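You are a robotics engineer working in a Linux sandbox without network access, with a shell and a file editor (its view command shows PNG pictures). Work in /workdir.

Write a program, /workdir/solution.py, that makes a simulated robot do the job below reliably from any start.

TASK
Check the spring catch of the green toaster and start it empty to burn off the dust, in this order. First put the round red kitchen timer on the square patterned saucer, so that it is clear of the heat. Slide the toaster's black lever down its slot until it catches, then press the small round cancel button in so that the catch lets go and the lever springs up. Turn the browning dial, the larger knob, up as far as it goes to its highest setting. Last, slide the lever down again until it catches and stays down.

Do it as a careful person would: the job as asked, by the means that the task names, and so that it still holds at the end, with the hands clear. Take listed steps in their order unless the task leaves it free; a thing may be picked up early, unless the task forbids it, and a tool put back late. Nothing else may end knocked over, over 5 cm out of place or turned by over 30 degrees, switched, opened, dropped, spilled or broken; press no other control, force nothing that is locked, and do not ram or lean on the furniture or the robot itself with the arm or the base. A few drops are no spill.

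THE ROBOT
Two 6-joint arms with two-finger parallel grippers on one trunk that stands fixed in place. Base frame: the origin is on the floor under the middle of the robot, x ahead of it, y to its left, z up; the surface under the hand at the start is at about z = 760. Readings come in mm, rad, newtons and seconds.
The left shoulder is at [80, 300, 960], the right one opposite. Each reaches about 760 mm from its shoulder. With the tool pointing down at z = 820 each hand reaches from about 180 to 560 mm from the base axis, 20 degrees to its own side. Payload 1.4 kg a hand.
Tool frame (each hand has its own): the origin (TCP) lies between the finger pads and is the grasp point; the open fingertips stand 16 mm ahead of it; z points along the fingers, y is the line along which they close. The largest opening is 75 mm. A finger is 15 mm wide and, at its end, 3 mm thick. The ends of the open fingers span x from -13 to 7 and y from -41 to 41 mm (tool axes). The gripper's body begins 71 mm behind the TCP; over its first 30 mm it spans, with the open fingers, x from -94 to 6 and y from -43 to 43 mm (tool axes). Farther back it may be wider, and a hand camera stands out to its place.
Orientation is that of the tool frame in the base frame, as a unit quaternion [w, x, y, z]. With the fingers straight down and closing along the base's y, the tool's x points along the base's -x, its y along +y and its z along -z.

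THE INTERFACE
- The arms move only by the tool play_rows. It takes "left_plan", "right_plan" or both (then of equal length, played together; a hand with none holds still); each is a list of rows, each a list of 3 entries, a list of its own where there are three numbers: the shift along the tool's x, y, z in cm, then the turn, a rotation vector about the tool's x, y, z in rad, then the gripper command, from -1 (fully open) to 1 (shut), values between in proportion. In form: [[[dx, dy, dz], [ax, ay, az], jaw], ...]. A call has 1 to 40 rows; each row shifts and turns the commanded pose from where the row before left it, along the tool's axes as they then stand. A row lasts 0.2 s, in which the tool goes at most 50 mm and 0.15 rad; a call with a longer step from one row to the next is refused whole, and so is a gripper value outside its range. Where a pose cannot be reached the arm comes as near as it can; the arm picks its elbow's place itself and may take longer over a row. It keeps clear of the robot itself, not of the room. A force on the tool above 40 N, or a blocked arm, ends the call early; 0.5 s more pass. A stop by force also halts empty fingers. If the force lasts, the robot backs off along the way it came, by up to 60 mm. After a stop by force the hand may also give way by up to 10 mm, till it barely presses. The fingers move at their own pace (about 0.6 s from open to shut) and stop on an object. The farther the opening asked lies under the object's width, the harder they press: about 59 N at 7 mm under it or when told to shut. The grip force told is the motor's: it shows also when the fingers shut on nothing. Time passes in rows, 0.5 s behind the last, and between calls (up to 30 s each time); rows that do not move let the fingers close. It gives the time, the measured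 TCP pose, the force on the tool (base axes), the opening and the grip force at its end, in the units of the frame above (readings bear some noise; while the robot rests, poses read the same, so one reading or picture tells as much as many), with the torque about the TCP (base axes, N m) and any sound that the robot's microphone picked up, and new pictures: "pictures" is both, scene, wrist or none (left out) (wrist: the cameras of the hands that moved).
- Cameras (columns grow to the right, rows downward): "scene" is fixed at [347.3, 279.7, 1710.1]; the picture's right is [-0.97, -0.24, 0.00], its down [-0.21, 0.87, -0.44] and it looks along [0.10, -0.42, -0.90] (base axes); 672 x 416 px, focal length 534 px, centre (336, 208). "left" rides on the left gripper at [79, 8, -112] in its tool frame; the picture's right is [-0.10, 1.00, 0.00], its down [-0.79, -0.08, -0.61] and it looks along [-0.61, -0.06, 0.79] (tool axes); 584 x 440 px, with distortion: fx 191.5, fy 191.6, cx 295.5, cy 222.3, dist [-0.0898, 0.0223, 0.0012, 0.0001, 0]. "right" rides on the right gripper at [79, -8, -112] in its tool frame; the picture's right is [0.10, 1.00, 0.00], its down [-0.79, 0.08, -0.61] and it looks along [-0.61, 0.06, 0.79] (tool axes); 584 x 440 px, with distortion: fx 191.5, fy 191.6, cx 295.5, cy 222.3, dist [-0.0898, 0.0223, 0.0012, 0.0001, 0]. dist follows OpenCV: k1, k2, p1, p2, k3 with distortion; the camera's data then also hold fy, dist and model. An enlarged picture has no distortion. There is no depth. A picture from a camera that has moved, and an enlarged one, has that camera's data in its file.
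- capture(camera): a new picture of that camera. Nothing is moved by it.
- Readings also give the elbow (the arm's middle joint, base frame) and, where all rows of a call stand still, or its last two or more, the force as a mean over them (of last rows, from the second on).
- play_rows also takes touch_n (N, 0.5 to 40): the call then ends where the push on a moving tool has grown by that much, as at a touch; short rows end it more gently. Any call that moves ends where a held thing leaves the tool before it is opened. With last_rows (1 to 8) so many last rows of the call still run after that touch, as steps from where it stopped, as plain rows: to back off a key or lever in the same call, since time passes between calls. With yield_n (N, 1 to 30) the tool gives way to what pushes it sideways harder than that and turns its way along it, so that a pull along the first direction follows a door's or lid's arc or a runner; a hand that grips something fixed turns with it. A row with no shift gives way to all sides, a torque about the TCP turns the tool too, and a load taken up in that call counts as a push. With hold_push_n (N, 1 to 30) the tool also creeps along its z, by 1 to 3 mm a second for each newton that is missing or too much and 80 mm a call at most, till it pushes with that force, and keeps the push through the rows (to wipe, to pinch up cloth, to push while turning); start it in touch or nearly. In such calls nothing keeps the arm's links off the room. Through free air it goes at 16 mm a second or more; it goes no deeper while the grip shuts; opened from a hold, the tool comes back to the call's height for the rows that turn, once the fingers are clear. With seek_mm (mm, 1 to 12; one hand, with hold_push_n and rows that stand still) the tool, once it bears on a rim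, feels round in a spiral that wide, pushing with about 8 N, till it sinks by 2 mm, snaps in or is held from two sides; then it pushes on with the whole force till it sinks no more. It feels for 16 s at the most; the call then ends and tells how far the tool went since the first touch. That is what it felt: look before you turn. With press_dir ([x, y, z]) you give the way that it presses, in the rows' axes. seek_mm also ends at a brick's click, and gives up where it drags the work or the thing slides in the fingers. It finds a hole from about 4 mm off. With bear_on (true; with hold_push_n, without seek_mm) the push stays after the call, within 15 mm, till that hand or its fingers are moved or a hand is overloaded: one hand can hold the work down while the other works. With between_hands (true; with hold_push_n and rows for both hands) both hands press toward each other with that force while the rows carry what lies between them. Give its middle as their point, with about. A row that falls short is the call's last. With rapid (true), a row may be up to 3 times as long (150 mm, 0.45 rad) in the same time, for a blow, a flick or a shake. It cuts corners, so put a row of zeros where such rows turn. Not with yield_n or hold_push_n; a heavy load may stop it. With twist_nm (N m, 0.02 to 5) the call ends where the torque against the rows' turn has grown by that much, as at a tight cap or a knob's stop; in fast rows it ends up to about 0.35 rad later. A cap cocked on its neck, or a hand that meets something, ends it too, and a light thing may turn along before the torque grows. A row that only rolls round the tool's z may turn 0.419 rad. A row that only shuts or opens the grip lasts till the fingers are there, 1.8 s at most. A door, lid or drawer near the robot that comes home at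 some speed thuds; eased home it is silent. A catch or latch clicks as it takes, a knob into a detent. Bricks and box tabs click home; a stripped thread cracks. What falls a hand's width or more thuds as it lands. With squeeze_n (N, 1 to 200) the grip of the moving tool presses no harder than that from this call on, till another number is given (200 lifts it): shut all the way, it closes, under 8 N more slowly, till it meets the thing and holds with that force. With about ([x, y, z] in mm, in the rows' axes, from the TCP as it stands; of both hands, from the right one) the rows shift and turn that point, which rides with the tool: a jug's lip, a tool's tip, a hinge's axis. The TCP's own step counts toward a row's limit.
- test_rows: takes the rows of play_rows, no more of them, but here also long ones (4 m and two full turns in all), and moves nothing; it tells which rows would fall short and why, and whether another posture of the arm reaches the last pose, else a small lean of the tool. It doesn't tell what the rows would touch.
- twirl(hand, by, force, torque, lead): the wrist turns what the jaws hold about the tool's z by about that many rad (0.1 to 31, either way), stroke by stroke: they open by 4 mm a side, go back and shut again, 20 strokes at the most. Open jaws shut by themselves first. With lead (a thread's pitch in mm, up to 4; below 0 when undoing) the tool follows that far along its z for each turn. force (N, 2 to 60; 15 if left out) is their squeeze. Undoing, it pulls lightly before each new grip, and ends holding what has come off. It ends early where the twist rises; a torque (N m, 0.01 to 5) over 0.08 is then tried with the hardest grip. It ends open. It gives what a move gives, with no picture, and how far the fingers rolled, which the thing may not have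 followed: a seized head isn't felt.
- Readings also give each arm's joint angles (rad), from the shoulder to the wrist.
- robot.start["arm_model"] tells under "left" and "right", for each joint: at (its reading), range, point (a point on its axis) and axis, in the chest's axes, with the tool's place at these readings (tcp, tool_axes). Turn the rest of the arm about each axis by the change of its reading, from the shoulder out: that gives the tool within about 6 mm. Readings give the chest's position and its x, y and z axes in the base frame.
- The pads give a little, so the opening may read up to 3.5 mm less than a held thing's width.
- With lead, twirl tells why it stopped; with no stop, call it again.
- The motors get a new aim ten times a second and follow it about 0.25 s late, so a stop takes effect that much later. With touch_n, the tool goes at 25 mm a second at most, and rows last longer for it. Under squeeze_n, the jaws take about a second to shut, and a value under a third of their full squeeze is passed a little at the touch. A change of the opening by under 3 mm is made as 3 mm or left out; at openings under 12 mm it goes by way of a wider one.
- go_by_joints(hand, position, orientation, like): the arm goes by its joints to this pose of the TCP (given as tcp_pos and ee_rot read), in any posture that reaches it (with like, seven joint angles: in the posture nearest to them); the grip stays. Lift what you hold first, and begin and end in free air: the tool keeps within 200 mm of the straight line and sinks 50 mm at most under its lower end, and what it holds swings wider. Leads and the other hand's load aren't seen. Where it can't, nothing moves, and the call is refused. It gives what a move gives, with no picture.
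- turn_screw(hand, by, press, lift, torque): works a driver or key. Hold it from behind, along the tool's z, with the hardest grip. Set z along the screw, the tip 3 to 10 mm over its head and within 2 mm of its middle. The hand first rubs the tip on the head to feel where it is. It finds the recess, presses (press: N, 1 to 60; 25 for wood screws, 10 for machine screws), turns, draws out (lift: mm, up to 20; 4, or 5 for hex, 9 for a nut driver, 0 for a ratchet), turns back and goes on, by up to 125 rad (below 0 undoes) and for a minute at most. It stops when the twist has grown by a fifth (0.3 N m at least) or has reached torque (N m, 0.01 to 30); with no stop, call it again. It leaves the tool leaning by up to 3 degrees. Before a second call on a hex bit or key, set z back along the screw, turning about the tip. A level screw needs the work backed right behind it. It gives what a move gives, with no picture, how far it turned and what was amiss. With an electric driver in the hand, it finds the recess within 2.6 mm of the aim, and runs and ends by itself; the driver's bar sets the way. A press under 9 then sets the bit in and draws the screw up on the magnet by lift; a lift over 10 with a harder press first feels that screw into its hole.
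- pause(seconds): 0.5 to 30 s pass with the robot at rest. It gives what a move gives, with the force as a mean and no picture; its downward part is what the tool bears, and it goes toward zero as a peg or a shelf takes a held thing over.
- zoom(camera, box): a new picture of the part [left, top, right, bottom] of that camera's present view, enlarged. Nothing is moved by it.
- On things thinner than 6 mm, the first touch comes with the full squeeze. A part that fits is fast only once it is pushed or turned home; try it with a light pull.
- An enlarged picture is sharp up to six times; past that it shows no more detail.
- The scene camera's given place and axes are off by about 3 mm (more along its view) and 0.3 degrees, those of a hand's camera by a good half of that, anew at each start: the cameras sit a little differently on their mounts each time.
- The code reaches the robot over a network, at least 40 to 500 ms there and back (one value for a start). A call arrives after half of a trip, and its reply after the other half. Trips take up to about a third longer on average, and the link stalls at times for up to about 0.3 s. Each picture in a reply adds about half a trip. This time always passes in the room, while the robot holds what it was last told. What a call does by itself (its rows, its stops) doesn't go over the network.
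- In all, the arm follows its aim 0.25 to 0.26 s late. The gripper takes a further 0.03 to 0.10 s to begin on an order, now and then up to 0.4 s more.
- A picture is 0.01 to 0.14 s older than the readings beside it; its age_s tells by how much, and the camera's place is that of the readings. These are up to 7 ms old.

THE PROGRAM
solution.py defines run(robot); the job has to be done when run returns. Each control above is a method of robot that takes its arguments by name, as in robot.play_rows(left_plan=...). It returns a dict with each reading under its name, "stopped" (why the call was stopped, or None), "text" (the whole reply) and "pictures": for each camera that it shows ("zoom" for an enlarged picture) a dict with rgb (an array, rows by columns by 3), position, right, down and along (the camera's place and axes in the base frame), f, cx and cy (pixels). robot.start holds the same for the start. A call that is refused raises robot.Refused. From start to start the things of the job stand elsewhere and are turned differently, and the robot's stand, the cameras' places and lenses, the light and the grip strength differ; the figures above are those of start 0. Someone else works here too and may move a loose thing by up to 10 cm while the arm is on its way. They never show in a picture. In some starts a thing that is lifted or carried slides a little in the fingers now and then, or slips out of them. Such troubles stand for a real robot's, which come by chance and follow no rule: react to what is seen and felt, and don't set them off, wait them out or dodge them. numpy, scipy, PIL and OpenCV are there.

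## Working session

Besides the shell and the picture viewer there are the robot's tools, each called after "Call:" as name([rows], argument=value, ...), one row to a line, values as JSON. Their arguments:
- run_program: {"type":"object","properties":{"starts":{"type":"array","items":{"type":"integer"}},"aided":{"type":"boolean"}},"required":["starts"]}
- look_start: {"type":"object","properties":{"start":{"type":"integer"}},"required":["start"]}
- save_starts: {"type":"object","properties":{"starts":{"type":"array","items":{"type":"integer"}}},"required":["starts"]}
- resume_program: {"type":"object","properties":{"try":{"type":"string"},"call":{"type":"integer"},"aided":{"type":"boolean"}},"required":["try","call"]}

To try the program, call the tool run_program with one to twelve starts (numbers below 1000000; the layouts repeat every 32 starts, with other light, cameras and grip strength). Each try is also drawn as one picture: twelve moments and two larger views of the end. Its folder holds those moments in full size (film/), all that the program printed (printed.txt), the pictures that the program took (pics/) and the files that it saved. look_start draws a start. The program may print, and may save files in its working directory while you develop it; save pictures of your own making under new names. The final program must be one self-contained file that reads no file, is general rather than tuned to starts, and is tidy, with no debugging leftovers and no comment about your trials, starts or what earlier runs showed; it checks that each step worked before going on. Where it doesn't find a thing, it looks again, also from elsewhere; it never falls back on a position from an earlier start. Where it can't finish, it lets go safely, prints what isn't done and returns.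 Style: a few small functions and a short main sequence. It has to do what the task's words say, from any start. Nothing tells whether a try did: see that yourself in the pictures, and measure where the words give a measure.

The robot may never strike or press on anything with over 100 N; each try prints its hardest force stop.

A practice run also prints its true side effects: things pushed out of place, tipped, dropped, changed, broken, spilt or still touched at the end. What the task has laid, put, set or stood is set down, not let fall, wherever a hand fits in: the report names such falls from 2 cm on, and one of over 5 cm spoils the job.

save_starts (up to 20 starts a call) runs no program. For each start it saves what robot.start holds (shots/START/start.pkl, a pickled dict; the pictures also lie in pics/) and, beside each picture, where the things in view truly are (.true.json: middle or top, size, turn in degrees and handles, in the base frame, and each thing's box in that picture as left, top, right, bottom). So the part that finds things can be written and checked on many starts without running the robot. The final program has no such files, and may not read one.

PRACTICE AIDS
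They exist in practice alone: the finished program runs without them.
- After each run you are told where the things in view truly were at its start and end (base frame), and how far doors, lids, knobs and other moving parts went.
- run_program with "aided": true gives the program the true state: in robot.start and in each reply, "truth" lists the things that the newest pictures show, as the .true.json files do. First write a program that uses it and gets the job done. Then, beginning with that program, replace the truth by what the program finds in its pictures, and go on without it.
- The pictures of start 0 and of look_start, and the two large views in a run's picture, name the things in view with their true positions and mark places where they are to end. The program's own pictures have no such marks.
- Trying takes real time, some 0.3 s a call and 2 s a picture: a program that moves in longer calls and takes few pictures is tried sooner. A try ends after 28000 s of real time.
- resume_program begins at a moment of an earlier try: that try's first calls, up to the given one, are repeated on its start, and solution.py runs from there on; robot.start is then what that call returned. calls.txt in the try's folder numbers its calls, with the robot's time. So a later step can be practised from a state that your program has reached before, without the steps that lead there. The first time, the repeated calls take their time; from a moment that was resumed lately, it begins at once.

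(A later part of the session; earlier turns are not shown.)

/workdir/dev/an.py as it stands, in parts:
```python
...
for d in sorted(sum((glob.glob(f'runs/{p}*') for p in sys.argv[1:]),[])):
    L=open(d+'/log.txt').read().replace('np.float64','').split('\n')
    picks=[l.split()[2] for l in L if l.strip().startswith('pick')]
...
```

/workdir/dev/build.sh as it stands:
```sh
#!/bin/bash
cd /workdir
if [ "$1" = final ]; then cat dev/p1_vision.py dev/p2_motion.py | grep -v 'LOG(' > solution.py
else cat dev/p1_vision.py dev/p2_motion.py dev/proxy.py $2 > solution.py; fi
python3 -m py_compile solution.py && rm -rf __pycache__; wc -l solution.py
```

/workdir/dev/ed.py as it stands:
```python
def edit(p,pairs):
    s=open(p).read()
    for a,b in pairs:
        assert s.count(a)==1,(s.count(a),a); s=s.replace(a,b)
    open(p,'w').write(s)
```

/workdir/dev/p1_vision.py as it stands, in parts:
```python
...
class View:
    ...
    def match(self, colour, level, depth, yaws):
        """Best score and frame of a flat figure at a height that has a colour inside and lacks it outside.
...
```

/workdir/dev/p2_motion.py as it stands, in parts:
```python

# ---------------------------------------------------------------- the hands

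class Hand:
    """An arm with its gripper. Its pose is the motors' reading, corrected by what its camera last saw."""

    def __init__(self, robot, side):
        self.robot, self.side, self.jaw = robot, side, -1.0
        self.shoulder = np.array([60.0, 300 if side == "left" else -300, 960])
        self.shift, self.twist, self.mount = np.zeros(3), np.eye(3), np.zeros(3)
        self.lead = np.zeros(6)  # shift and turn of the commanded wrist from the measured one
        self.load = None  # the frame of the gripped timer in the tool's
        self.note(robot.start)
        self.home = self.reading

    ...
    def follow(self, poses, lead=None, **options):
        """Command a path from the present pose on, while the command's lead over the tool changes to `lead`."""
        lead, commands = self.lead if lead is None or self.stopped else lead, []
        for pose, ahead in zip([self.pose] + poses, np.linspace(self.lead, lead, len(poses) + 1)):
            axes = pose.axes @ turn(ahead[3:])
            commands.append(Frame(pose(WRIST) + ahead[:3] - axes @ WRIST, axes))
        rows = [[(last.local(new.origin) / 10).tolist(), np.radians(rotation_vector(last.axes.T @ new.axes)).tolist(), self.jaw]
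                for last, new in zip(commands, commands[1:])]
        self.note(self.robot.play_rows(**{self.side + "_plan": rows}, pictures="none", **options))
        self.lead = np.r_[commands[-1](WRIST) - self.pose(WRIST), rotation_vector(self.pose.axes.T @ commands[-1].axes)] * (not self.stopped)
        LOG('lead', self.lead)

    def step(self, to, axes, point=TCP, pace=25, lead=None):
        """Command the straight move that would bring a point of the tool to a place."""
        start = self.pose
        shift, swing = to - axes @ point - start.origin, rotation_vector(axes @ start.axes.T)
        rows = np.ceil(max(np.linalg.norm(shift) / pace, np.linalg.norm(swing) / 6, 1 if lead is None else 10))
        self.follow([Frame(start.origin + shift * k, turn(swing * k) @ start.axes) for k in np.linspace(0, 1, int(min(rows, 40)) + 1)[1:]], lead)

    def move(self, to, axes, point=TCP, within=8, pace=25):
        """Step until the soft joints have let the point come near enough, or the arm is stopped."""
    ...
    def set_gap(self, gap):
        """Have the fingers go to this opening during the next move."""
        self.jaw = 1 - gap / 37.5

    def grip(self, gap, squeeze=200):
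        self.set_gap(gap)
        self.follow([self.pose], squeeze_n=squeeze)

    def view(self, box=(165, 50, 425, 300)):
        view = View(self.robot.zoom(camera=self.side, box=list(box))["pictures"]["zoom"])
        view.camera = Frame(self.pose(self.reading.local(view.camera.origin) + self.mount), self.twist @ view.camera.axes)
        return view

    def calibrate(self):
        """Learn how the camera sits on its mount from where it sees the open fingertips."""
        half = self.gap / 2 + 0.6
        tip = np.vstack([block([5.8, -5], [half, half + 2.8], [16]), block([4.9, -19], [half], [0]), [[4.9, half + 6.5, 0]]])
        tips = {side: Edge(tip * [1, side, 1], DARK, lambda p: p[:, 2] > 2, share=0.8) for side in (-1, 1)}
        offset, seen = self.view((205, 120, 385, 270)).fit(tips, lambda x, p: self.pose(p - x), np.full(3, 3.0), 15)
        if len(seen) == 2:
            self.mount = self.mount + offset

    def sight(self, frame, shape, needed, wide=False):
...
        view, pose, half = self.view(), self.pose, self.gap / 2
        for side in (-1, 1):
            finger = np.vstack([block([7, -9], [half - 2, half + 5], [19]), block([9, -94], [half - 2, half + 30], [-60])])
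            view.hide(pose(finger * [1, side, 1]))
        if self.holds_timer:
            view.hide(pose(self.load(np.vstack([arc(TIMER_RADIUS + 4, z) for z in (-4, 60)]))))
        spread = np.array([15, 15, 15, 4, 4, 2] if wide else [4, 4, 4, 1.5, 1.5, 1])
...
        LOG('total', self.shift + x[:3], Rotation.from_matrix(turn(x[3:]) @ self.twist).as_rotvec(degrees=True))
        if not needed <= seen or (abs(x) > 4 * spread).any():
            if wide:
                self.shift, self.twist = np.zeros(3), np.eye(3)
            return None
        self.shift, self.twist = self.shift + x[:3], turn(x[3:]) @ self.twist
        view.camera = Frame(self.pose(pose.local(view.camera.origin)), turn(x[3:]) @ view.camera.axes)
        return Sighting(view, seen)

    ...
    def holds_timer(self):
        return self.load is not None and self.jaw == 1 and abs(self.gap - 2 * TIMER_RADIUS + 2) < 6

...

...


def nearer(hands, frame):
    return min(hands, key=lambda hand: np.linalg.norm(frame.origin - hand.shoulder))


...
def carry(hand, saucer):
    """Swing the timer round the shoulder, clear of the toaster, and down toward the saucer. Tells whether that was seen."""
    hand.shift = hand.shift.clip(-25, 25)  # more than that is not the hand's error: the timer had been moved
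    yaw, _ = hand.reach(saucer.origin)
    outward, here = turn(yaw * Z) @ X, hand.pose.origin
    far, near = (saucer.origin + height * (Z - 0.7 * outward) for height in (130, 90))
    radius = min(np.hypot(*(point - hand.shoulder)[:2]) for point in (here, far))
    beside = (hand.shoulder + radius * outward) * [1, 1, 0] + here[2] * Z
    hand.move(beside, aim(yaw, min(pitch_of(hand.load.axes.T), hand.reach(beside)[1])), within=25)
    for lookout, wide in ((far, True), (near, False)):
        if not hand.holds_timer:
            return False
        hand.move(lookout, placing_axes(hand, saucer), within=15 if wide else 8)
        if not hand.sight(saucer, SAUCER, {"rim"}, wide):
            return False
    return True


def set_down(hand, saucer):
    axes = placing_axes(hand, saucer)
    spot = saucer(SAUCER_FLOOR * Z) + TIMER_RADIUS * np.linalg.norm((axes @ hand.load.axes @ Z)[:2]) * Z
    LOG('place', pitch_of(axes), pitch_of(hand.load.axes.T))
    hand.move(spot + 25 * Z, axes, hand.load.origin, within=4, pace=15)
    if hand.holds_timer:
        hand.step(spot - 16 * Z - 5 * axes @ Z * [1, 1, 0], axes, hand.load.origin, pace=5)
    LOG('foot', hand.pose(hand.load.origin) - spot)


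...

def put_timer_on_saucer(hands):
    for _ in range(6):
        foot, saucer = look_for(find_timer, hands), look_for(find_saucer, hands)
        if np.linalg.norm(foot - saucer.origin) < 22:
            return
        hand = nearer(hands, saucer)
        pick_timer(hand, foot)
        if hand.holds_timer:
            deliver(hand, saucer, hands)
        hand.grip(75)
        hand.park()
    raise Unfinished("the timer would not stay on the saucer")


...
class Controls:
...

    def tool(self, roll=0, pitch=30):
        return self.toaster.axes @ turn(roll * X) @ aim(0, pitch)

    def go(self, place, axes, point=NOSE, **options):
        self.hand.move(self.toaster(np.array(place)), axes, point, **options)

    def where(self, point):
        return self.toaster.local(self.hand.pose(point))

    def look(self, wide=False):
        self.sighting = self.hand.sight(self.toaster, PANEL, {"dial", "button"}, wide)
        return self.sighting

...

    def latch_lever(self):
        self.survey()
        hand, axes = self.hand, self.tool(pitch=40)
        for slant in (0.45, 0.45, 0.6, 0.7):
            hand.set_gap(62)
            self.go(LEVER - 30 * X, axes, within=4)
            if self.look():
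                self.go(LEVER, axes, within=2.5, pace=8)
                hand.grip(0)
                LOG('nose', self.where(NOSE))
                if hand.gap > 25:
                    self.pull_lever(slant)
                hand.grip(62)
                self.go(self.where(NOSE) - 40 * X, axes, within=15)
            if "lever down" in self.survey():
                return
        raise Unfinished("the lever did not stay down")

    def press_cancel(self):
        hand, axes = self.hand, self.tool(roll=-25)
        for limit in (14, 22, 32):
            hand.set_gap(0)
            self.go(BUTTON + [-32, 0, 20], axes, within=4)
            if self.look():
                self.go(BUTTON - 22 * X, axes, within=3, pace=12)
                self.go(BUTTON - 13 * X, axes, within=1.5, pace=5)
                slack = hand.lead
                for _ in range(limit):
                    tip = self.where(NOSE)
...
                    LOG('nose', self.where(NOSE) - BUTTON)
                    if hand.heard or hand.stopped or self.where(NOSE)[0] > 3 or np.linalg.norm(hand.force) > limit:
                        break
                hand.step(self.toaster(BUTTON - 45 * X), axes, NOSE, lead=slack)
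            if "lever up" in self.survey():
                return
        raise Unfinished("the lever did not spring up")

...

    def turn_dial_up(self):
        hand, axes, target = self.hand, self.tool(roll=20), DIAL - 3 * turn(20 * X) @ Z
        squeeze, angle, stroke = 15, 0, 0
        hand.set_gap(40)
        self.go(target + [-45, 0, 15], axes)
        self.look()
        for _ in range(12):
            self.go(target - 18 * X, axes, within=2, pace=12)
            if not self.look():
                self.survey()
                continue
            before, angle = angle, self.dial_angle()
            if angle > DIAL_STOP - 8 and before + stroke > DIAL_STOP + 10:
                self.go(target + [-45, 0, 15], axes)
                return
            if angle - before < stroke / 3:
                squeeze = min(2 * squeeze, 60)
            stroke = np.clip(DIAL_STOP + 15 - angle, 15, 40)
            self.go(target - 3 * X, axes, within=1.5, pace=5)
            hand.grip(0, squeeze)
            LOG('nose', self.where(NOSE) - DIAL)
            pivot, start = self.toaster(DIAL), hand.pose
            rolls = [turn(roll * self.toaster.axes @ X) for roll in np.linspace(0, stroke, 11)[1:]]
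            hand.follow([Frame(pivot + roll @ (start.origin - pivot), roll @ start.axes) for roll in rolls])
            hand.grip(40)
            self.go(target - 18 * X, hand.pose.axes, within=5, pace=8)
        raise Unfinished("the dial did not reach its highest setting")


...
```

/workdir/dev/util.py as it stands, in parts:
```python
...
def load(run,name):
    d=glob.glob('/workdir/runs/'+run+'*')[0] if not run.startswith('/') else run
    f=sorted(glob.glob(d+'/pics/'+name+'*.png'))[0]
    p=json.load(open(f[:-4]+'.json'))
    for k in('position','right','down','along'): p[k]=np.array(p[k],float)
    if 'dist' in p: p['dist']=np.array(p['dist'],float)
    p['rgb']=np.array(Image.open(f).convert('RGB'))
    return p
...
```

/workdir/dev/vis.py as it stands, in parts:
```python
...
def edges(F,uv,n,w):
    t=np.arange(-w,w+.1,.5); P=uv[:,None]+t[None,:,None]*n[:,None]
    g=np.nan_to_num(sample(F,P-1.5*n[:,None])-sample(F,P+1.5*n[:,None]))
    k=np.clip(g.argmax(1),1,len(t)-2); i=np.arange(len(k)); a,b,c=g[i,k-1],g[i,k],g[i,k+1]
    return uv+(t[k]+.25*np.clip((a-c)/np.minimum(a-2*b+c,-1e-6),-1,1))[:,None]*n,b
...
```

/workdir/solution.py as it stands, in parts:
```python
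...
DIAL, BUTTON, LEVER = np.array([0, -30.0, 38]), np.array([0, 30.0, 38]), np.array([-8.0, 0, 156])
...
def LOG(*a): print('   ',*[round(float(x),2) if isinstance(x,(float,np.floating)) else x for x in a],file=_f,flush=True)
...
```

```bash
cd /workdir && for s in 66 71; do echo == $s; grep -E "WRONG|scale|rim|pick|foot|timer |place" runs/024_start$s/log.txt | sed "s/'//g; s/np.float64//g; s/  */ /g" | cut -c1-130; done; python3 dev/an.py 024 2>&1 | cut -c1-200
```

```text
== 66
 timer 0.92 [ 596. -134. 1002.]
 sight [ 0.2 -1.5 1.8 -2.5 2.8 0.3] {scale bottom: 100, scale top: 100, left: 91, right: 95}
 sight [-0.6 1.1 -2.2 -0.2 -0.8 0.4] {scale bottom: 94, scale top: 100, left: 96, right: 100}
 pick -38.95 25
 sight [ 1.4 -6.3 3. 0.1 -1.3 0.9] {rim: 100}
 sight [ 2.3 1.6 -1.6 -0.4 -0.3 -0. ] {rim: 97}
 WRONG [-117.5 41.5 -3. ]
 place 31.0 25.0
 foot [-2.2 1.1 -4.6]
 timer 0.79 [550. 148. 812.]
 sight [-1.4 3. 2.2 0.1 0.4 0.2] {scale bottom: 100, scale top: 100, left: 95, right: 85}
 sight [ 0. 1.3 -1.1 0.3 0.1 0.2] {scale bottom: 100, scale top: 100, left: 88, right: 88}
 pick -17.23 45
 sight [ 1.6 -3.2 -1.2 -0.5 -0.2 0.7] {rim: 99}
 sight [-0.9 -1. -0. 0.1 0.2 -0.1] {rim: 98}
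 WRONG [-48.4 47. 12. ]
 place 45.0 45.0
 foot [10.5 -0.1 2.7]
 timer 0.93 [634. 154. 812.]
 sight [ 1.7 7.1 -14.1 0.4 -0.4 0.2] {scale bottom: 96, scale top: 100, left: 80, right: 90}
 sight [ 1.2 1.3 -1. 0.1 0.4 0.3] {scale bottom: 97, scale top: 100, left: 80, right: 96}
 pick -14.74 45
 sight [ -1.9 -10.1 14.6 -0.4 0.1 -0.4] {rim: 98}
 sight [-1.5 -0.8 0.2 -0.1 -0.2 -0.2] {rim: 99}
 WRONG [ 25.3 117.9 -3. ]
 place 45.0 45.0
 foot [10. 4.4 17.5]
 timer 0.91 [714. 226. 812.]
 sight [ 3.6 4.3 1.3 0.3 0.4 -0. ] {scale bottom: 100, scale top: 100, left: 100, right: 89}
 sight [-2.1 0.6 -0.5 -0.1 -0.2 0.1] {scale bottom: 100, scale top: 100, left: 100, right: 84}
 pick -6.28 45
 sight [ 0. -1.4 -1.2 -0.3 0.1 0.1] {rim: 100}
 sight [-1.3 -1. 0.5 0.1 -0.2 -0.2] {rim: 98}
 place 45.0 45.0
 foot [ 6.5 -0.3 2.7]
 timer 0.86 [674. 102. 812.]
== 71
 timer 0.89 [ 644. -130. 1002.]
 sight [ 4.2 -0.4 -7. 6.4 -1.9 0.5] {scale bottom: 100, scale top: 100, left: 100, right: 76}
 sight [-0.4 -1.4 -1.4 0.3 0.2 -0. ] {scale bottom: 100, scale top: 88, left: 96, right: 96}
 pick -36.43 17
 timer 0.9 [ 650. -128. 1002.]
 sight [-1.6 -1.6 1.2 0.5 0.1 0. ] {scale bottom: 100, scale top: 100, left: 100, right: 90}
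 sight [ 1.5 0.4 -1.4 -0.1 -0.2 0.2] {scale bottom: 100, scale top: 88, left: 65, right: 96}
 pick -35.94 16
 sight [ 2.1 -0.6 0.3 -0.4 0.8 -3.2] {rim: 98}
 sight [ 1.4 3. -0.5 0.2 0.2 0.3] {rim: 84}
 sight [ 3.1 4.1 -1.1 0.3 0.5 -2.9] {rim: 99}
 sight [ 1.5 2.7 0.4 0. -0.1 0.2] {rim: 98}
 WRONG [-124.5 46.6 -3. ]
 place 31.0 16.0
 foot [ 2.4 -3.6 6.2]
 timer 0.9 [576. 98. 812.]
 sight [-5.7 1.7 4.7 -0.6 0.4 -0.1] {scale bottom: 100, scale top: 100, left: 78, right: 89}
 sight [-0.7 -0.4 -0.4 0. 0.5 0. ] {scale bottom: 100, scale top: 100, left: 76, right: 83}
 pick -21.98 45
 sight [ 0.1 -8. -4.2 0.2 -0.8 2.1] {rim: 99}
 sight [ 0.8 1.3 0.6 -0.3 -0.1 -0.1] {rim: 99}
 WRONG [-47.7 40.7 12. ]
 place 45.0 45.0
 foot [ 1.5 -5.3 -2.7]
 timer 0.92 [660. 100. 812.]
 sight [ 5. 7.9 -12.6 0. 1. 0.1] {scale bottom: 93, scale top: 100, left: 85, right: 100}
 sight [-0.4 0.9 -1. 0. 0.1 0.1] {scale bottom: 97, scale top: 100, left: 100, right: 95}
 pick -19.29 45
 sight [-2.6 -9.6 12.6 0.2 -1.2 0. ] {rim: 98}
 sight [ 0. 1. 0.8 -0.2 0.2 -0.2] {rim: 97}
 WRONG [ 20.3 110.9 -3. ]
 place 41.0 45.0
 foot [ 1.2 -2.4 -4.1]
 timer 0.9 [720. 168. 812.]
 sight [-5.6 3.1 3.9 -0. 1. -0.1] {scale bottom: 96, scale top: 100, left: 90, right: 85}
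 sight [ 0.6 1.3 -1.2 -0.1 0.4 0.1] {scale bottom: 100, scale top: 100, left: 100, right: 76}
 pick -11.55 42
 sight [ 2.4 -5.6 -3.3 0.4 -1.6 0.3] {rim: 99}
 sight [ 0.6 0.9 0.8 -0.3 0.1 -0.4] {rim: 97}
 place 39.0 42.0
 foot [ 5.2 -5.3 -2. ]
 timer 0.84 [704. 58. 812.]
024_start66 pick 25 45 45 45 [(29, -1), (30, -3), (29, -2), (14, 8)] pl 31.0 45.0 45.0 45.0 tilt 6 e 44 | Fl 0 lag 0 btn [] mark [] | min [94, 100, 97, None, None] 0 0 [0.79, 0.74, 9]   
024_start71 pick 17 16 45 45 42 [(26, -1), (27, -2), (29, 0), (26, 1), (27, -1)] pl 31.0 45.0 41.0 39.0 tilt 17 e 41 | Fl 0 lag 0 btn [] mark [] | min [93, 88, 84, None, None] 0 0 [0.84, 0.7, 9] left 
024_start73 pick 38 45 45 45 [(25, -1), (30, -2), (28, -1), (29, -2)] pl 38.0 45.0 45.0 45.0 tilt 22 e 43 | Fl 0 lag 0 btn [] mark [] | min [87, 67, 48, None, None] 0 0 [0.78, 0.52, 9]   
024_start88 pick 28 45 45 45 [(29, 0), (29, -1), (26, 0), (28, 1)] pl 31.0 45.0 45.0 45.0 tilt 18 e 45 | Fl 0 lag 0 btn [] mark [] | min [97, 100, 94, None, None] 0 0 [0.66, 0.77, 9]   
```

View /workdir/runs/024_start66/film.png

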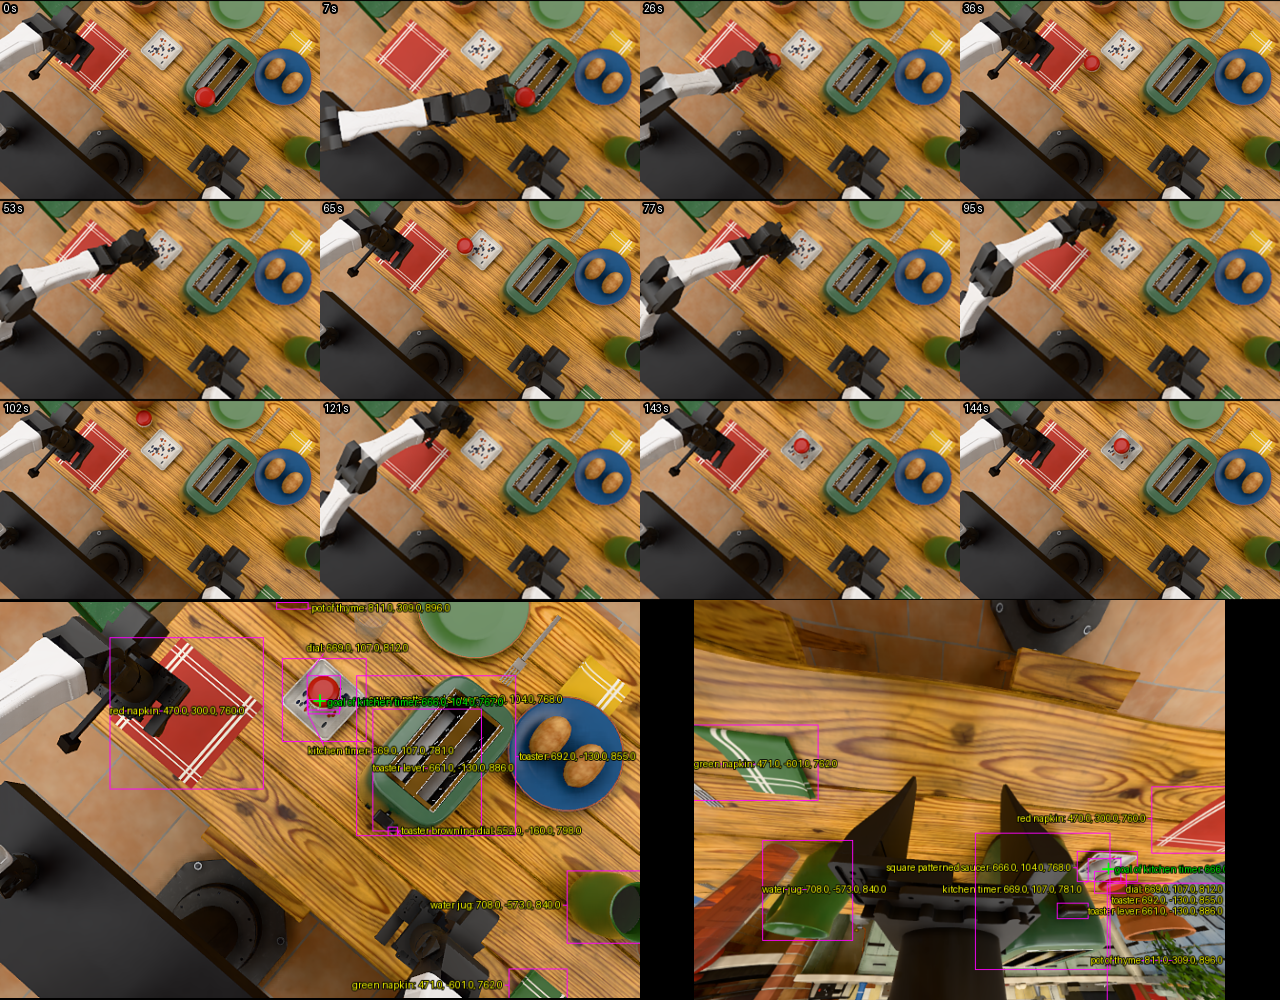

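```bash
cd /workdir && grep -E "WRONG|scale|rim|pick|saucer |timer " runs/024_start73/log.txt | sed "s/'//g; s/np.float64//g; s/  */ /g" | cut -c1-110; cat > dev/pic.py <<'E'
import sys,re,glob
from PIL import Image
def pics(run,pat):
    L=open(f'runs/{run}/log.txt').read().split('\n'); fs=sorted(glob.glob(f'runs/{run}/pics/*_zoom.png')); k=-1; out=[]
    for l in L:
        if re.match(r'\d+ zoom',l): k+=1
        elif re.search(pat,l): out.append(fs[k])
    return out
fs=sum((pics(r,p) for r,p in zip(sys.argv[1::2],sys.argv[2::2])),[])[:6]; print(fs)
ims=[Image.open(f).convert('RGB') for f in fs]; w,h=ims[0].size; n=min(3,len(ims))
o=Image.new('RGB',(n*w,h*((len(ims)+n-1)//n)))
for i,m in enumerate(ims): o.paste(m,(i%n*w,i//n*h))
o.save('/tmp/o.png')
E
python3 dev/pic.py 024_start71 "'rim': 84" 024_start73 "'rim': [4-8]\d\}"
```

```text
 timer 0.83 [ 590. -80. 1002.]
 saucer 0.88 [576. 94. 776.]
 sight [ 2.1 -1.3 -2.2 2.5 3. -0.3] {scale bottom: 100, scale top: 100, left: 95, right: 100}
 sight [-2.5 1.5 -1.5 0.1 -0.5 -0.1] {scale bottom: 97, scale top: 100, left: 96, right: 88}
 pick -35.63 38
 sight [ 4. -2.7 -1. -0.9 -2. 0.5] {rim: 98}
 sight [ 1. -1.4 -0.4 0.1 -0.3 0. ] {rim: 97}
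 WRONG [-113.7 46.9 -3. ]
 timer 0.89 [460. 144. 812.]
 saucer 0.88 [576. 94. 776.]
 sight [-2.7 5.2 1.4 -1. 0.3 -0.9] {scale bottom: 100, scale top: 100, left: 52, right: 89}
 sight [-1.8 0.1 1.7 0.6 -0. -0.2] {scale bottom: 100, scale top: 100, left: 54, right: 95}
 pick -21.47 45
 sight [ 3.8 -3.6 -3.6 0.2 -0. 1. ] {rim: 100}
 sight [-0.6 0. 0.9 0. -0.1 0. ] {rim: 98}
 WRONG [-39.3 54.9 12. ]
 timer 0.78 [546. 128. 812.]
 saucer 0.72 [576. 94. 776.]
 sight [ 15.4 22.3 -21.3 -14.5 -2.6 1. ] {scale bottom: 87, scale top: 67, left: 17, right: 47}
 sight [-17.3 -9.4 11. -6.1 0.3 -0.5] {scale bottom: 97, scale top: 100, left: 95, right: 82}
 timer 0.78 [546. 128. 812.]
 saucer 0.72 [576. 94. 776.]
 sight [-20.4 -1.8 4.8 -6.3 -0.3 0. ] {scale bottom: 96, scale top: 100, left: 84, right: 73}
 sight [ 1.5 -8.9 7.6 -0.5 -0.7 -0.4] {scale bottom: 97, scale top: 100, left: 92, right: 73}
 pick -20.45 45
 sight [-14.3 46.7 16.2 0.8 -12.5 4.9] {rim: 48}
 saucer 0.52 [574. 94. 776.]
 saucer 0.87 [572. 94. 776.]
 sight [ 2.8 -5.2 -4.8 1.5 0.5 0.8] {rim: 100}
 sight [-0.3 0.4 -0.5 0.2 -0.5 0.3] {rim: 97}
 WRONG [ 18.3 118. -3. ]
 timer 0.83 [590. 214. 812.]
 saucer 0.88 [572. 94. 776.]
 sight [-10.8 4.8 4.7 1.5 -2.2 -0.7] {scale bottom: 100, scale top: 100, left: 57, right: 57}
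 sight [ 6.7 -2.1 -1.1 -1.6 2.5 -0.1] {scale bottom: 100, scale top: 100, left: 80, right: 76}
 pick -8.98 45
 sight [ 6.3 2.2 -4.1 -0. 0.2 -2.1] {rim: 99}
 sight [-0.8 0.5 0.8 -0. -0.2 -0.1] {rim: 98}
 timer 0.82 [572. 94. 812.]
 saucer 0.88 [572. 94. 776.]
['runs/024_start71/pics/061_zoom.png', 'runs/024_start73/pics/107_zoom.png']
```

View /tmp/o.png

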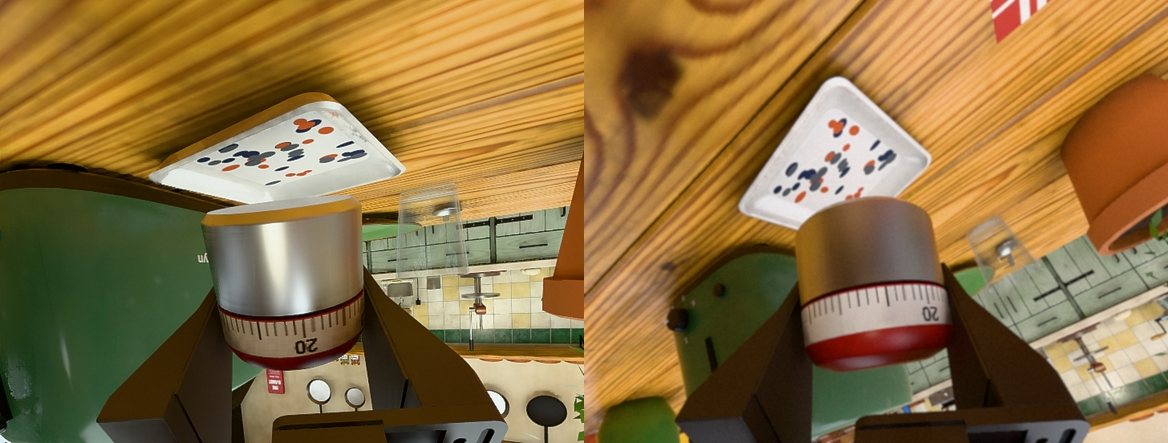

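```bash
cd /workdir && cat > dev/p1_vision.py <<'E'
"""Put the kitchen timer on the saucer, test the toaster's catch and start it at full browning.

Lengths are in mm and angles in degrees. The scene camera finds things to about a centimetre;
before each contact the hand's own camera corrects where the hand stands relative to the thing.
"""
from collections import namedtuple
from contextlib import suppress

import cv2
import numpy as np
from scipy.optimize import least_squares
from scipy.spatial.transform import Rotation

X, Y, Z = np.eye(3)
TABLE = 760.0
TOASTER_HEIGHT, TIMER_RADIUS, SAUCER_FLOOR, SAUCER_RIM = 190.0, 31.0, 4.0, 16.0

# The grasp point, the end of the fingers and the wrist, in the tool frame.
TCP, NOSE, WRIST = np.zeros(3), np.array([-5.0, 0, 16]), np.array([-43.4, 0, -240.5])
WRIST_REACH = 498

# The toaster's frame stands on the table under the middle of its control face, x pointing into it.
DIAL, BUTTON, LEVER_GRIP = np.array([0, -30.0, 38]), np.array([0, 30.0, 38]), np.array([-8.0, 0, 156])
DIAL_HEIGHT, DIAL_STOP, LEVER_CATCH, LEVER_TRAVEL = 10.5, 250, 57, 76


class Unfinished(Exception):
    """A step could not be done."""


# ---------------------------------------------------------------- geometry and shapes

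def turn(degrees):
    """Rotation matrix of a rotation vector."""
    return Rotation.from_rotvec(degrees, degrees=True).as_matrix()


def rotation_vector(matrix):
    return Rotation.from_matrix(matrix).as_rotvec(degrees=True)


def aim(yaw, pitch):
    """Tool axes with the fingers closing level and pointing `pitch` below the horizontal."""
    return turn(yaw * Z) @ turn((pitch + 90) * Y)


def pitch_of(axes):
    return np.degrees(np.arcsin(-axes[2, 2]))


class Frame(namedtuple("Frame", "origin axes")):
    """Called, it takes points from its own axes to the outer ones; `local` takes them back."""

    def __call__(self, points):
        return points @ self.axes.T + self.origin

    def local(self, points):
        return (points - self.origin) @ self.axes


def block(xs, ys, zs):
    return np.array([[x, y, z] for x in xs for y in ys for z in zs], float)


def arc(radius, z, first=0, last=360):
    angles = np.radians(np.linspace(first, last, 33))
    return np.column_stack([radius * np.cos(angles), radius * np.sin(angles), np.full(33, z)])


def knob(at, radius, height):
    return at + np.vstack([arc(radius, 0), arc(radius, height - 1), arc(radius - 1, height)]) @ turn(-90 * Y).T


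def whole(points):
    return np.ones(len(points), bool)


# An edge is a curve, or with `solid` the outline of a convex body as far as `solid(points)` holds.
# `colour` weighs how the logarithms of red, green and blue inside it exceed those outside.
# It counts as seen where more than `share` of it shows that contrast.
Edge = namedtuple("Edge", "points colour solid share", defaults=[None, 0.6])
ANY, DARK, LIGHT = np.array([[0, 0, 0], [-1, 0, 0], [0, 0, 1]])
RED, WHITE, NOT_GREEN = np.array([[0.5, -0.5, 0], [-0.7, 0, 1], [1, -1.5, 0]])

HANDLE = np.vstack([block([-22, -6], [-16.5, 16.5], [154, 161]), block([-24, -6], [-14.5, 14.5], [152.5, 162.5])])
PANEL = {"dial": Edge(knob(DIAL, 11.2, DIAL_HEIGHT), NOT_GREEN, whole),
         "button": Edge(knob(BUTTON, 6.2, 4), NOT_GREEN, whole),
         "slot": Edge(block([-0.5], [-3.5, 3.5], [72.5, 165]), NOT_GREEN, lambda p: p[:, 2] < 145),
         "plinth": Edge(block([-1], [45, -14], [17]), NOT_GREEN),
         "lever up": Edge(HANDLE, NOT_GREEN, whole),
         "lever down": Edge(HANDLE - LEVER_TRAVEL * Z, NOT_GREEN, whole)}
TIMER = {"scale bottom": Edge(arc(TIMER_RADIUS, 35.5, 255, 105), LIGHT),
         "scale top": Edge(arc(TIMER_RADIUS, 50.5, 255, 105), RED),
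         "left": Edge(block([-5.5], [30.5], [3, 50]), ANY),
         "right": Edge(block([-5.5], [-30.5], [3, 50]), ANY)}
SAUCER = {"rim": Edge(np.vstack([corner + arc(9, SAUCER_RIM) for corner in block([-53.5, 53.5], [-53.5, 53.5], [0])]),
                      WHITE, whole, share=0.75)}


# ---------------------------------------------------------------- pictures

class View:
    """A picture as logarithms of its colours, which hardly depend on exposure, with its camera."""

    def __init__(self, picture):
        self.image = np.log(cv2.GaussianBlur(picture["rgb"].astype(np.float32), (0, 0), 1.0) + 8)
        self.camera = Frame(np.array(picture["position"]), np.array([picture[k] for k in ("right", "down", "along")]).T)
        self.focal, self.centre = picture["f"], np.array([picture["cx"], picture["cy"]]) - 0.5

    def project(self, points):
        local = self.camera.local(points)
        return local[..., :2] / np.maximum(local[..., 2:], 1) * self.focal + self.centre

    def colours(self, pixels):
        """Colours at a two-dimensional array of pixels, NaN where nothing is seen."""
        return cv2.remap(self.image, pixels.astype(np.float32), None, cv2.INTER_LINEAR, borderValue=[np.nan] * 3)

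    def hide(self, points):
        cv2.fillConvexPoly(self.image, cv2.convexHull(self.project(points).astype(np.int32)), [np.nan] * 3)

    def contrast(self, pixels, normals, colours):
        step = self.colours(pixels - normals) - self.colours(pixels + normals)
        return np.where(colours.any(1), (step * colours).sum(2), abs(step).mean(2))

    def trace(self, shape, place):
        """Points along a shape's edges, with their normals in the picture, colours and edge numbers."""
        traces = []
        for number, edge in enumerate(shape.values()):
            points, pixels = edge.points, self.project(place(edge.points))
            if edge.solid:
                hull = cv2.convexHull(pixels.astype(np.float32), returnPoints=False).ravel()
                points, pixels = points[np.r_[hull, hull[0]]], pixels[np.r_[hull, hull[0]]]
            sides = np.diff(pixels, axis=0)
            length = np.r_[0, np.cumsum(np.linalg.norm(sides, axis=1))]
            at = np.linspace(0, length[-1], int(np.clip(length[-1] / 3, 8, 200)))[1:-1]
            sides = sides[np.searchsorted(length, at) - 1]
            normals = sides[:, ::-1] * [1, -1] / np.linalg.norm(sides, axis=1)[:, None]
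            points = np.column_stack([np.interp(at, length, coordinate) for coordinate in points.T])
            keep = (edge.solid or whole)(points)
            traces.append((points[keep], normals[keep], np.tile(edge.colour, (keep.sum(), 1)), np.full(keep.sum(), number)))
        return [np.concatenate(column) for column in zip(*traces)]

    def slide(self, pixels, normals, colours, search):
        """The outline, moved by up to `search` pixels and a little scaled and rolled, where it has the most contrast."""
        middles = pixels.mean(0) + np.mgrid[-search:search + 1:3, -search:search + 1:3].reshape(2, -1).T[:, None]
        matches = []
        for warp in [scale * turn(roll * Z)[:2, :2] for scale in (1, 0.93, 1.07) for roll in (0, -4, 4)]:
            outlines = (pixels - pixels.mean(0)) @ warp + middles
            scores = np.nan_to_num(self.contrast(outlines, 4 * normals, colours)).clip(-0.4, 0.4).sum(1)
            matches.append((scores.max(), outlines[scores.argmax()].copy()))
        return max(matches, key=lambda match: match[0])[1]

    def fit(self, shape, place, spread, search):
        """Parameters x, expected within `spread`, at which place(x, points) lays a shape on the picture's edges.

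        Looks up to `search` pixels around. Also gives the names of the edges that were seen.
        """
        x = np.zeros(len(spread))
        points, normals, colours, numbers = self.trace(shape, lambda p: place(x, p))
        found = self.slide(self.project(place(x, points)), normals, colours, search)
        for window in (9, 5, 3, 2):
            probes = found + np.arange(-window, window + 0.1, 0.25)[:, None, None] * normals
            steps = np.nan_to_num(self.contrast(probes, 1.5 * normals, colours))
            found, clear = probes[steps.argmax(0), np.arange(len(points))], steps.max(0) > 0.12

            def misfit(x):
                off = ((self.project(place(x, points)) - found) * normals).sum(1)[clear]
                return np.r_[0.7 * np.arcsinh(off / 0.7), x / spread]

            x = least_squares(misfit, x).x
            points, normals, colours, numbers = self.trace(shape, lambda p: place(x, p))
            found = self.project(place(x, points))
        steps = self.contrast(found[None], 2 * normals, colours)[0]
        hits, visible = (np.bincount(numbers, count, len(shape)) for count in (steps > 0.12, ~np.isnan(steps)))
        LOG('sight', x, {k: int(100 * v) for k, v in zip(shape, hits / np.maximum(visible, 10))})
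        return x, {name for name, share in zip(shape, hits / np.maximum(visible, 10)) if share > shape[name].share}

    def match(self, colour, level, depth, yaws):
        """Best score and frame of a flat figure at a height that has a colour inside and lacks it outside.

        `depth(x, y)` is how far a point lies inside the figure; `colour(r, g, b)` is positive for that colour.
        """
        grid = np.mgrid[200:950:2, -550:550:2, level:level + 1].transpose(1, 2, 3, 0)[:, :, 0]
        plan = np.nan_to_num(np.clip(10 * colour(*cv2.split(self.colours(self.project(grid)))), -1, 1))
        around = np.mgrid[-130:131:2, -130:131:2].transpose(1, 2, 0)
        matches = []
        for yaw in yaws:
            inset = depth(*cv2.split(around @ turn(yaw * Z)[:2, :2]))
            inside, outside = abs(inset - 6) < 6, abs(inset + 6) < 6
            scores = cv2.filter2D(plan, -1, inside / inside.sum() - outside / outside.sum(), borderType=cv2.BORDER_CONSTANT)
            matches.append((scores.max() / 2, Frame(grid.reshape(-1, 3)[scores.argmax()], turn(yaw * Z))))
        return max(matches, key=lambda match: match[0])


def find_toaster(view):
    """The toaster, by the steel slot plate within its green top. Its controls are on the end nearer the robot."""
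    score, plate = view.match(lambda r, g, b: np.minimum(g - r - 0.1, g - b + 0.08), TABLE + TOASTER_HEIGHT,
                              lambda x, y: np.maximum(abs(x) - 92, abs(y) - 52), range(-90, 90, 2))
    LOG('toaster', score, plate.origin)
    return Frame(plate(np.array([-135, 0, -TOASTER_HEIGHT])), plate.axes) if score > 0.3 else None


def find_saucer(view):
    """The saucer, by its white square rim."""
    score, rim = view.match(lambda r, g, b: np.minimum(0.38 - abs(r - b), b - 4.5), TABLE + SAUCER_RIM,
                            lambda x, y: 62 - np.maximum(abs(x), abs(y)), range(-45, 45, 3))
    LOG('saucer', score, rim.origin)
    return Frame(rim.origin - SAUCER_RIM * Z, rim.axes) if score > 0.6 else None


def find_timer(view):
    """The foot of the timer, by its round red cap, whose size tells whether it is on the toaster or below."""
    cap = 52
    matches = [view.match(lambda r, g, b: r - np.maximum(g, b) - 0.8, level + cap,
                          lambda x, y: TIMER_RADIUS - np.hypot(x, y), [0]) for level in (TABLE + TOASTER_HEIGHT, TABLE)]
    score, top = max(matches, key=lambda match: match[0])
    LOG('timer', score, top.origin)
    return top.origin - cap * Z if score > 0.65 else None
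E
python3 - <<'E'
import sys; sys.path.insert(0,'dev'); from ed import edit
edit('dev/p2_motion.py',[
('''# ---------------------------------------------------------------- the hands

class Hand:''','''# ---------------------------------------------------------------- the hands

Sighting = namedtuple("Sighting", "view seen")


class Hand:'''),
('''

Sighting = namedtuple("Sighting", "view seen")


def nearer''','''

def nearer'''),
('''np.eye(3), np.zeros(3)
        self.lead''','''np.eye(3), np.zeros(3)  # corrections of hand and camera
        self.lead'''),
('< 498:','< WRIST_REACH:'),
('''        rows = [[(last.local(new.origin) / 10).tolist(), np.radians(rotation_vector(last.axes.T @ new.axes)).tolist(), self.jaw]
                for last, new in zip(commands, commands[1:])]
''','''        rows = [[(old.local(new.origin) / 10).tolist(), np.radians(rotation_vector(old.axes.T @ new.axes)).tolist(), self.jaw]
                for old, new in zip(commands, commands[1:])]
'''),
('''        self.lead = np.r_[commands[-1](WRIST) - self.pose(WRIST), rotation_vector(self.pose.axes.T @ commands[-1].axes)] * (not self.stopped)
''','''        goal = self.pose if self.stopped else commands[-1]
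        self.lead = np.r_[goal(WRIST) - self.pose(WRIST), rotation_vector(self.pose.axes.T @ goal.axes)]
'''),
('''        rows = np.ceil(max(np.linalg.norm(shift) / pace, np.linalg.norm(swing) / 6, 1 if lead is None else 10))
        self.follow([Frame(start.origin + shift * k, turn(swing * k) @ start.axes) for k in np.linspace(0, 1, int(min(rows, 40)) + 1)[1:]], lead)
''','''        rows = np.ceil(max(np.linalg.norm(shift) / pace, np.linalg.norm(swing) / 6, 1 if lead is None else 10))
        parts = np.linspace(0, 1, int(min(rows, 40)) + 1)[1:]
        self.follow([Frame(start.origin + shift * part, turn(swing * part) @ start.axes) for part in parts], lead)
'''),
('''        """Correct the hand's pose by a shape in view. Gives the view and the edges seen, if the needed ones are among them."""
        view, pose, half = self.view(), self.pose, self.gap / 2
        for side in (-1, 1):
            finger = np.vstack([block([7, -9], [half - 2, half + 5], [19]), block([9, -94], [half - 2, half + 30], [-60])])
            view.hide(pose(finger * [1, side, 1]))
        if self.holds_timer:
            view.hide(pose(self.load(np.vstack([arc(TIMER_RADIUS + 4, z) for z in (-4, 60)]))))
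        spread = np.array([15, 15, 15, 4, 4, 2] if wide else [4, 4, 4, 1.5, 1.5, 1])
        x, seen = view.fit(shape, lambda x, p: (frame(p) - pose.origin - x[:3]) @ turn(x[3:]) + pose.origin, spread, 120 if wide else 30)
''','''        """Correct the hand's pose by a shape in view, if its needed edges are seen.

        A wide look is the first at a thing; where it fails, the earlier corrections are dropped.
        """
        view, pose = self.view_past_fingers(), self.pose
        spread, search = (np.array([15, 15, 15, 4, 4, 2]), 120) if wide else (np.array([4, 4, 4, 1.5, 1.5, 1]), 30)
        x, seen = view.fit(shape, lambda x, p: (frame(p) - pose.origin - x[:3]) @ turn(x[3:]) + pose.origin, spread, search)
'''),
('''    def calibrate(self):''','''    def view_past_fingers(self):
        view, half = self.view((165, 50, 425, 300)), self.gap / 2
        finger = np.vstack([block([7, -9], [half - 2, half + 5], [19]), block([9, -94], [half - 2, half + 30], [-60])])
        for side in (-1, 1):
            view.hide(self.pose(finger * [1, side, 1]))
        if self.holds_timer:
            view.hide(self.pose(self.load(np.vstack([arc(TIMER_RADIUS + 4, z) for z in (-4, 60)]))))
        return view

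    def calibrate(self):'''),
('def view(self, box=(165, 50, 425, 300)):','def view(self, box):'),
('abs(self.gap - 2 * TIMER_RADIUS + 2) < 6','-8 < self.gap - 2 * TIMER_RADIUS < 4'),
('''    """Swing the timer round the shoulder, clear of the toaster, and down toward the saucer. Tells whether that was seen."""''',
 '''    """Swing the timer round the shoulder, clear of the toaster, and toward the saucer. Tells whether it saw the saucer."""'''),
('''def set_down(hand, saucer):
''','''def set_down(hand, saucer):
    """Lower the timer slowly, aiming a little under the saucer's floor so that the soft arm rests it there."""
'''),
('''def put_timer_on_saucer(hands):
''','''def put_timer_on_saucer(hands):
    """Move the timer until it is seen standing in the middle of the saucer."""
'''),
('''    def tool(self, roll=0, pitch=30):
''','''    def tool(self, roll=0, pitch=30):
        """Tool axes that face the panel."""
'''),
('''    def latch_lever(self):
''','''    def latch_lever(self):
        """Grip the lever by its sides and push it down until it is seen to stay there."""
'''),
('LEVER - 30 * X','LEVER_GRIP - 30 * X'),('self.go(LEVER, axes','self.go(LEVER_GRIP, axes'),
('''    def press_cancel(self):
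        hand, axes = self.hand, self.tool(roll=-25)
        for limit in (14, 22, 32):
            hand.set_gap(0)
            self.go(BUTTON + [-32, 0, 20], axes, within=4)
            if self.look():
                self.go(BUTTON - 22 * X, axes, within=3, pace=12)
                self.go(BUTTON - 13 * X, axes, within=1.5, pace=5)
                slack = hand.lead
                for _ in range(limit):
                    tip = self.where(NOSE)
                    hand.step(self.toaster(tip + (BUTTON - tip) * [0, 0.6, 0.6] + 3 * X), axes, NOSE)
                    LOG('nose', self.where(NOSE) - BUTTON)
                    if hand.heard or hand.stopped or self.where(NOSE)[0] > 3 or np.linalg.norm(hand.force) > limit:
                        break
                hand.step(self.toaster(BUTTON - 45 * X), axes, NOSE, lead=slack)
''','''    def push_button(self, axes, limit):
        """Creep on to the button until a sound is heard or the force reaches `limit`, then draw back."""
        hand, slack = self.hand, self.hand.lead
        for _ in range(limit):
            tip = self.where(NOSE)
            hand.step(self.toaster(tip + (BUTTON - tip) * [0, 0.6, 0.6] + 3 * X), axes, NOSE)
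            LOG('nose', self.where(NOSE) - BUTTON)
            if hand.heard or hand.stopped or self.where(NOSE)[0] > 3 or np.linalg.norm(hand.force) > limit:
                break
        hand.step(self.toaster(BUTTON - 45 * X), axes, NOSE, lead=slack)

    def press_cancel(self):
        """Press the button with the shut fingers, harder each time, until the lever is seen to be up."""
        axes = self.tool(roll=-25)
        for limit in (14, 22, 32):
            self.hand.set_gap(0)
            self.go(BUTTON + [-32, 0, 20], axes, within=4)
            if self.look():
                self.go(BUTTON - 22 * X, axes, within=3, pace=12)
                self.go(BUTTON - 13 * X, axes, within=1.5, pace=5)
                self.push_button(axes, limit)
'''),
('''    def turn_dial_up(self):
''','''    def twist_dial(self, stroke, squeeze):
        """Grip the dial, roll the hand clockwise about its axis and let go."""
        hand = self.hand
        hand.grip(0, squeeze)
        LOG('nose', self.where(NOSE) - DIAL)
        pivot, start = self.toaster(DIAL), hand.pose
        rolls = [turn(roll * self.toaster.axes @ X) for roll in np.linspace(0, stroke, 11)[1:]]
        hand.follow([Frame(pivot + roll @ (start.origin - pivot), roll @ start.axes) for roll in rolls])
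        hand.grip(40)

    def turn_dial_up(self):
        """Turn the dial in strokes until its mark is at the end of the scale and has not followed the hand beyond."""
'''),
('''            hand.grip(0, squeeze)
            LOG('nose', self.where(NOSE) - DIAL)
            pivot, start = self.toaster(DIAL), hand.pose
            rolls = [turn(roll * self.toaster.axes @ X) for roll in np.linspace(0, stroke, 11)[1:]]
            hand.follow([Frame(pivot + roll @ (start.origin - pivot), roll @ start.axes) for roll in rolls])
            hand.grip(40)
            self.go''','''            self.twist_dial(stroke, squeeze)
            self.go'''),
])
E
dev/build.sh final; awk 'length>126{print FILENAME": "FNR": "length}' solution.py; python3 -m pyflakes solution.py 2>&1 | head; dev/build.sh dev
```

```text
617 solution.py
python3.13: No module named pyflakes
653 solution.py
```

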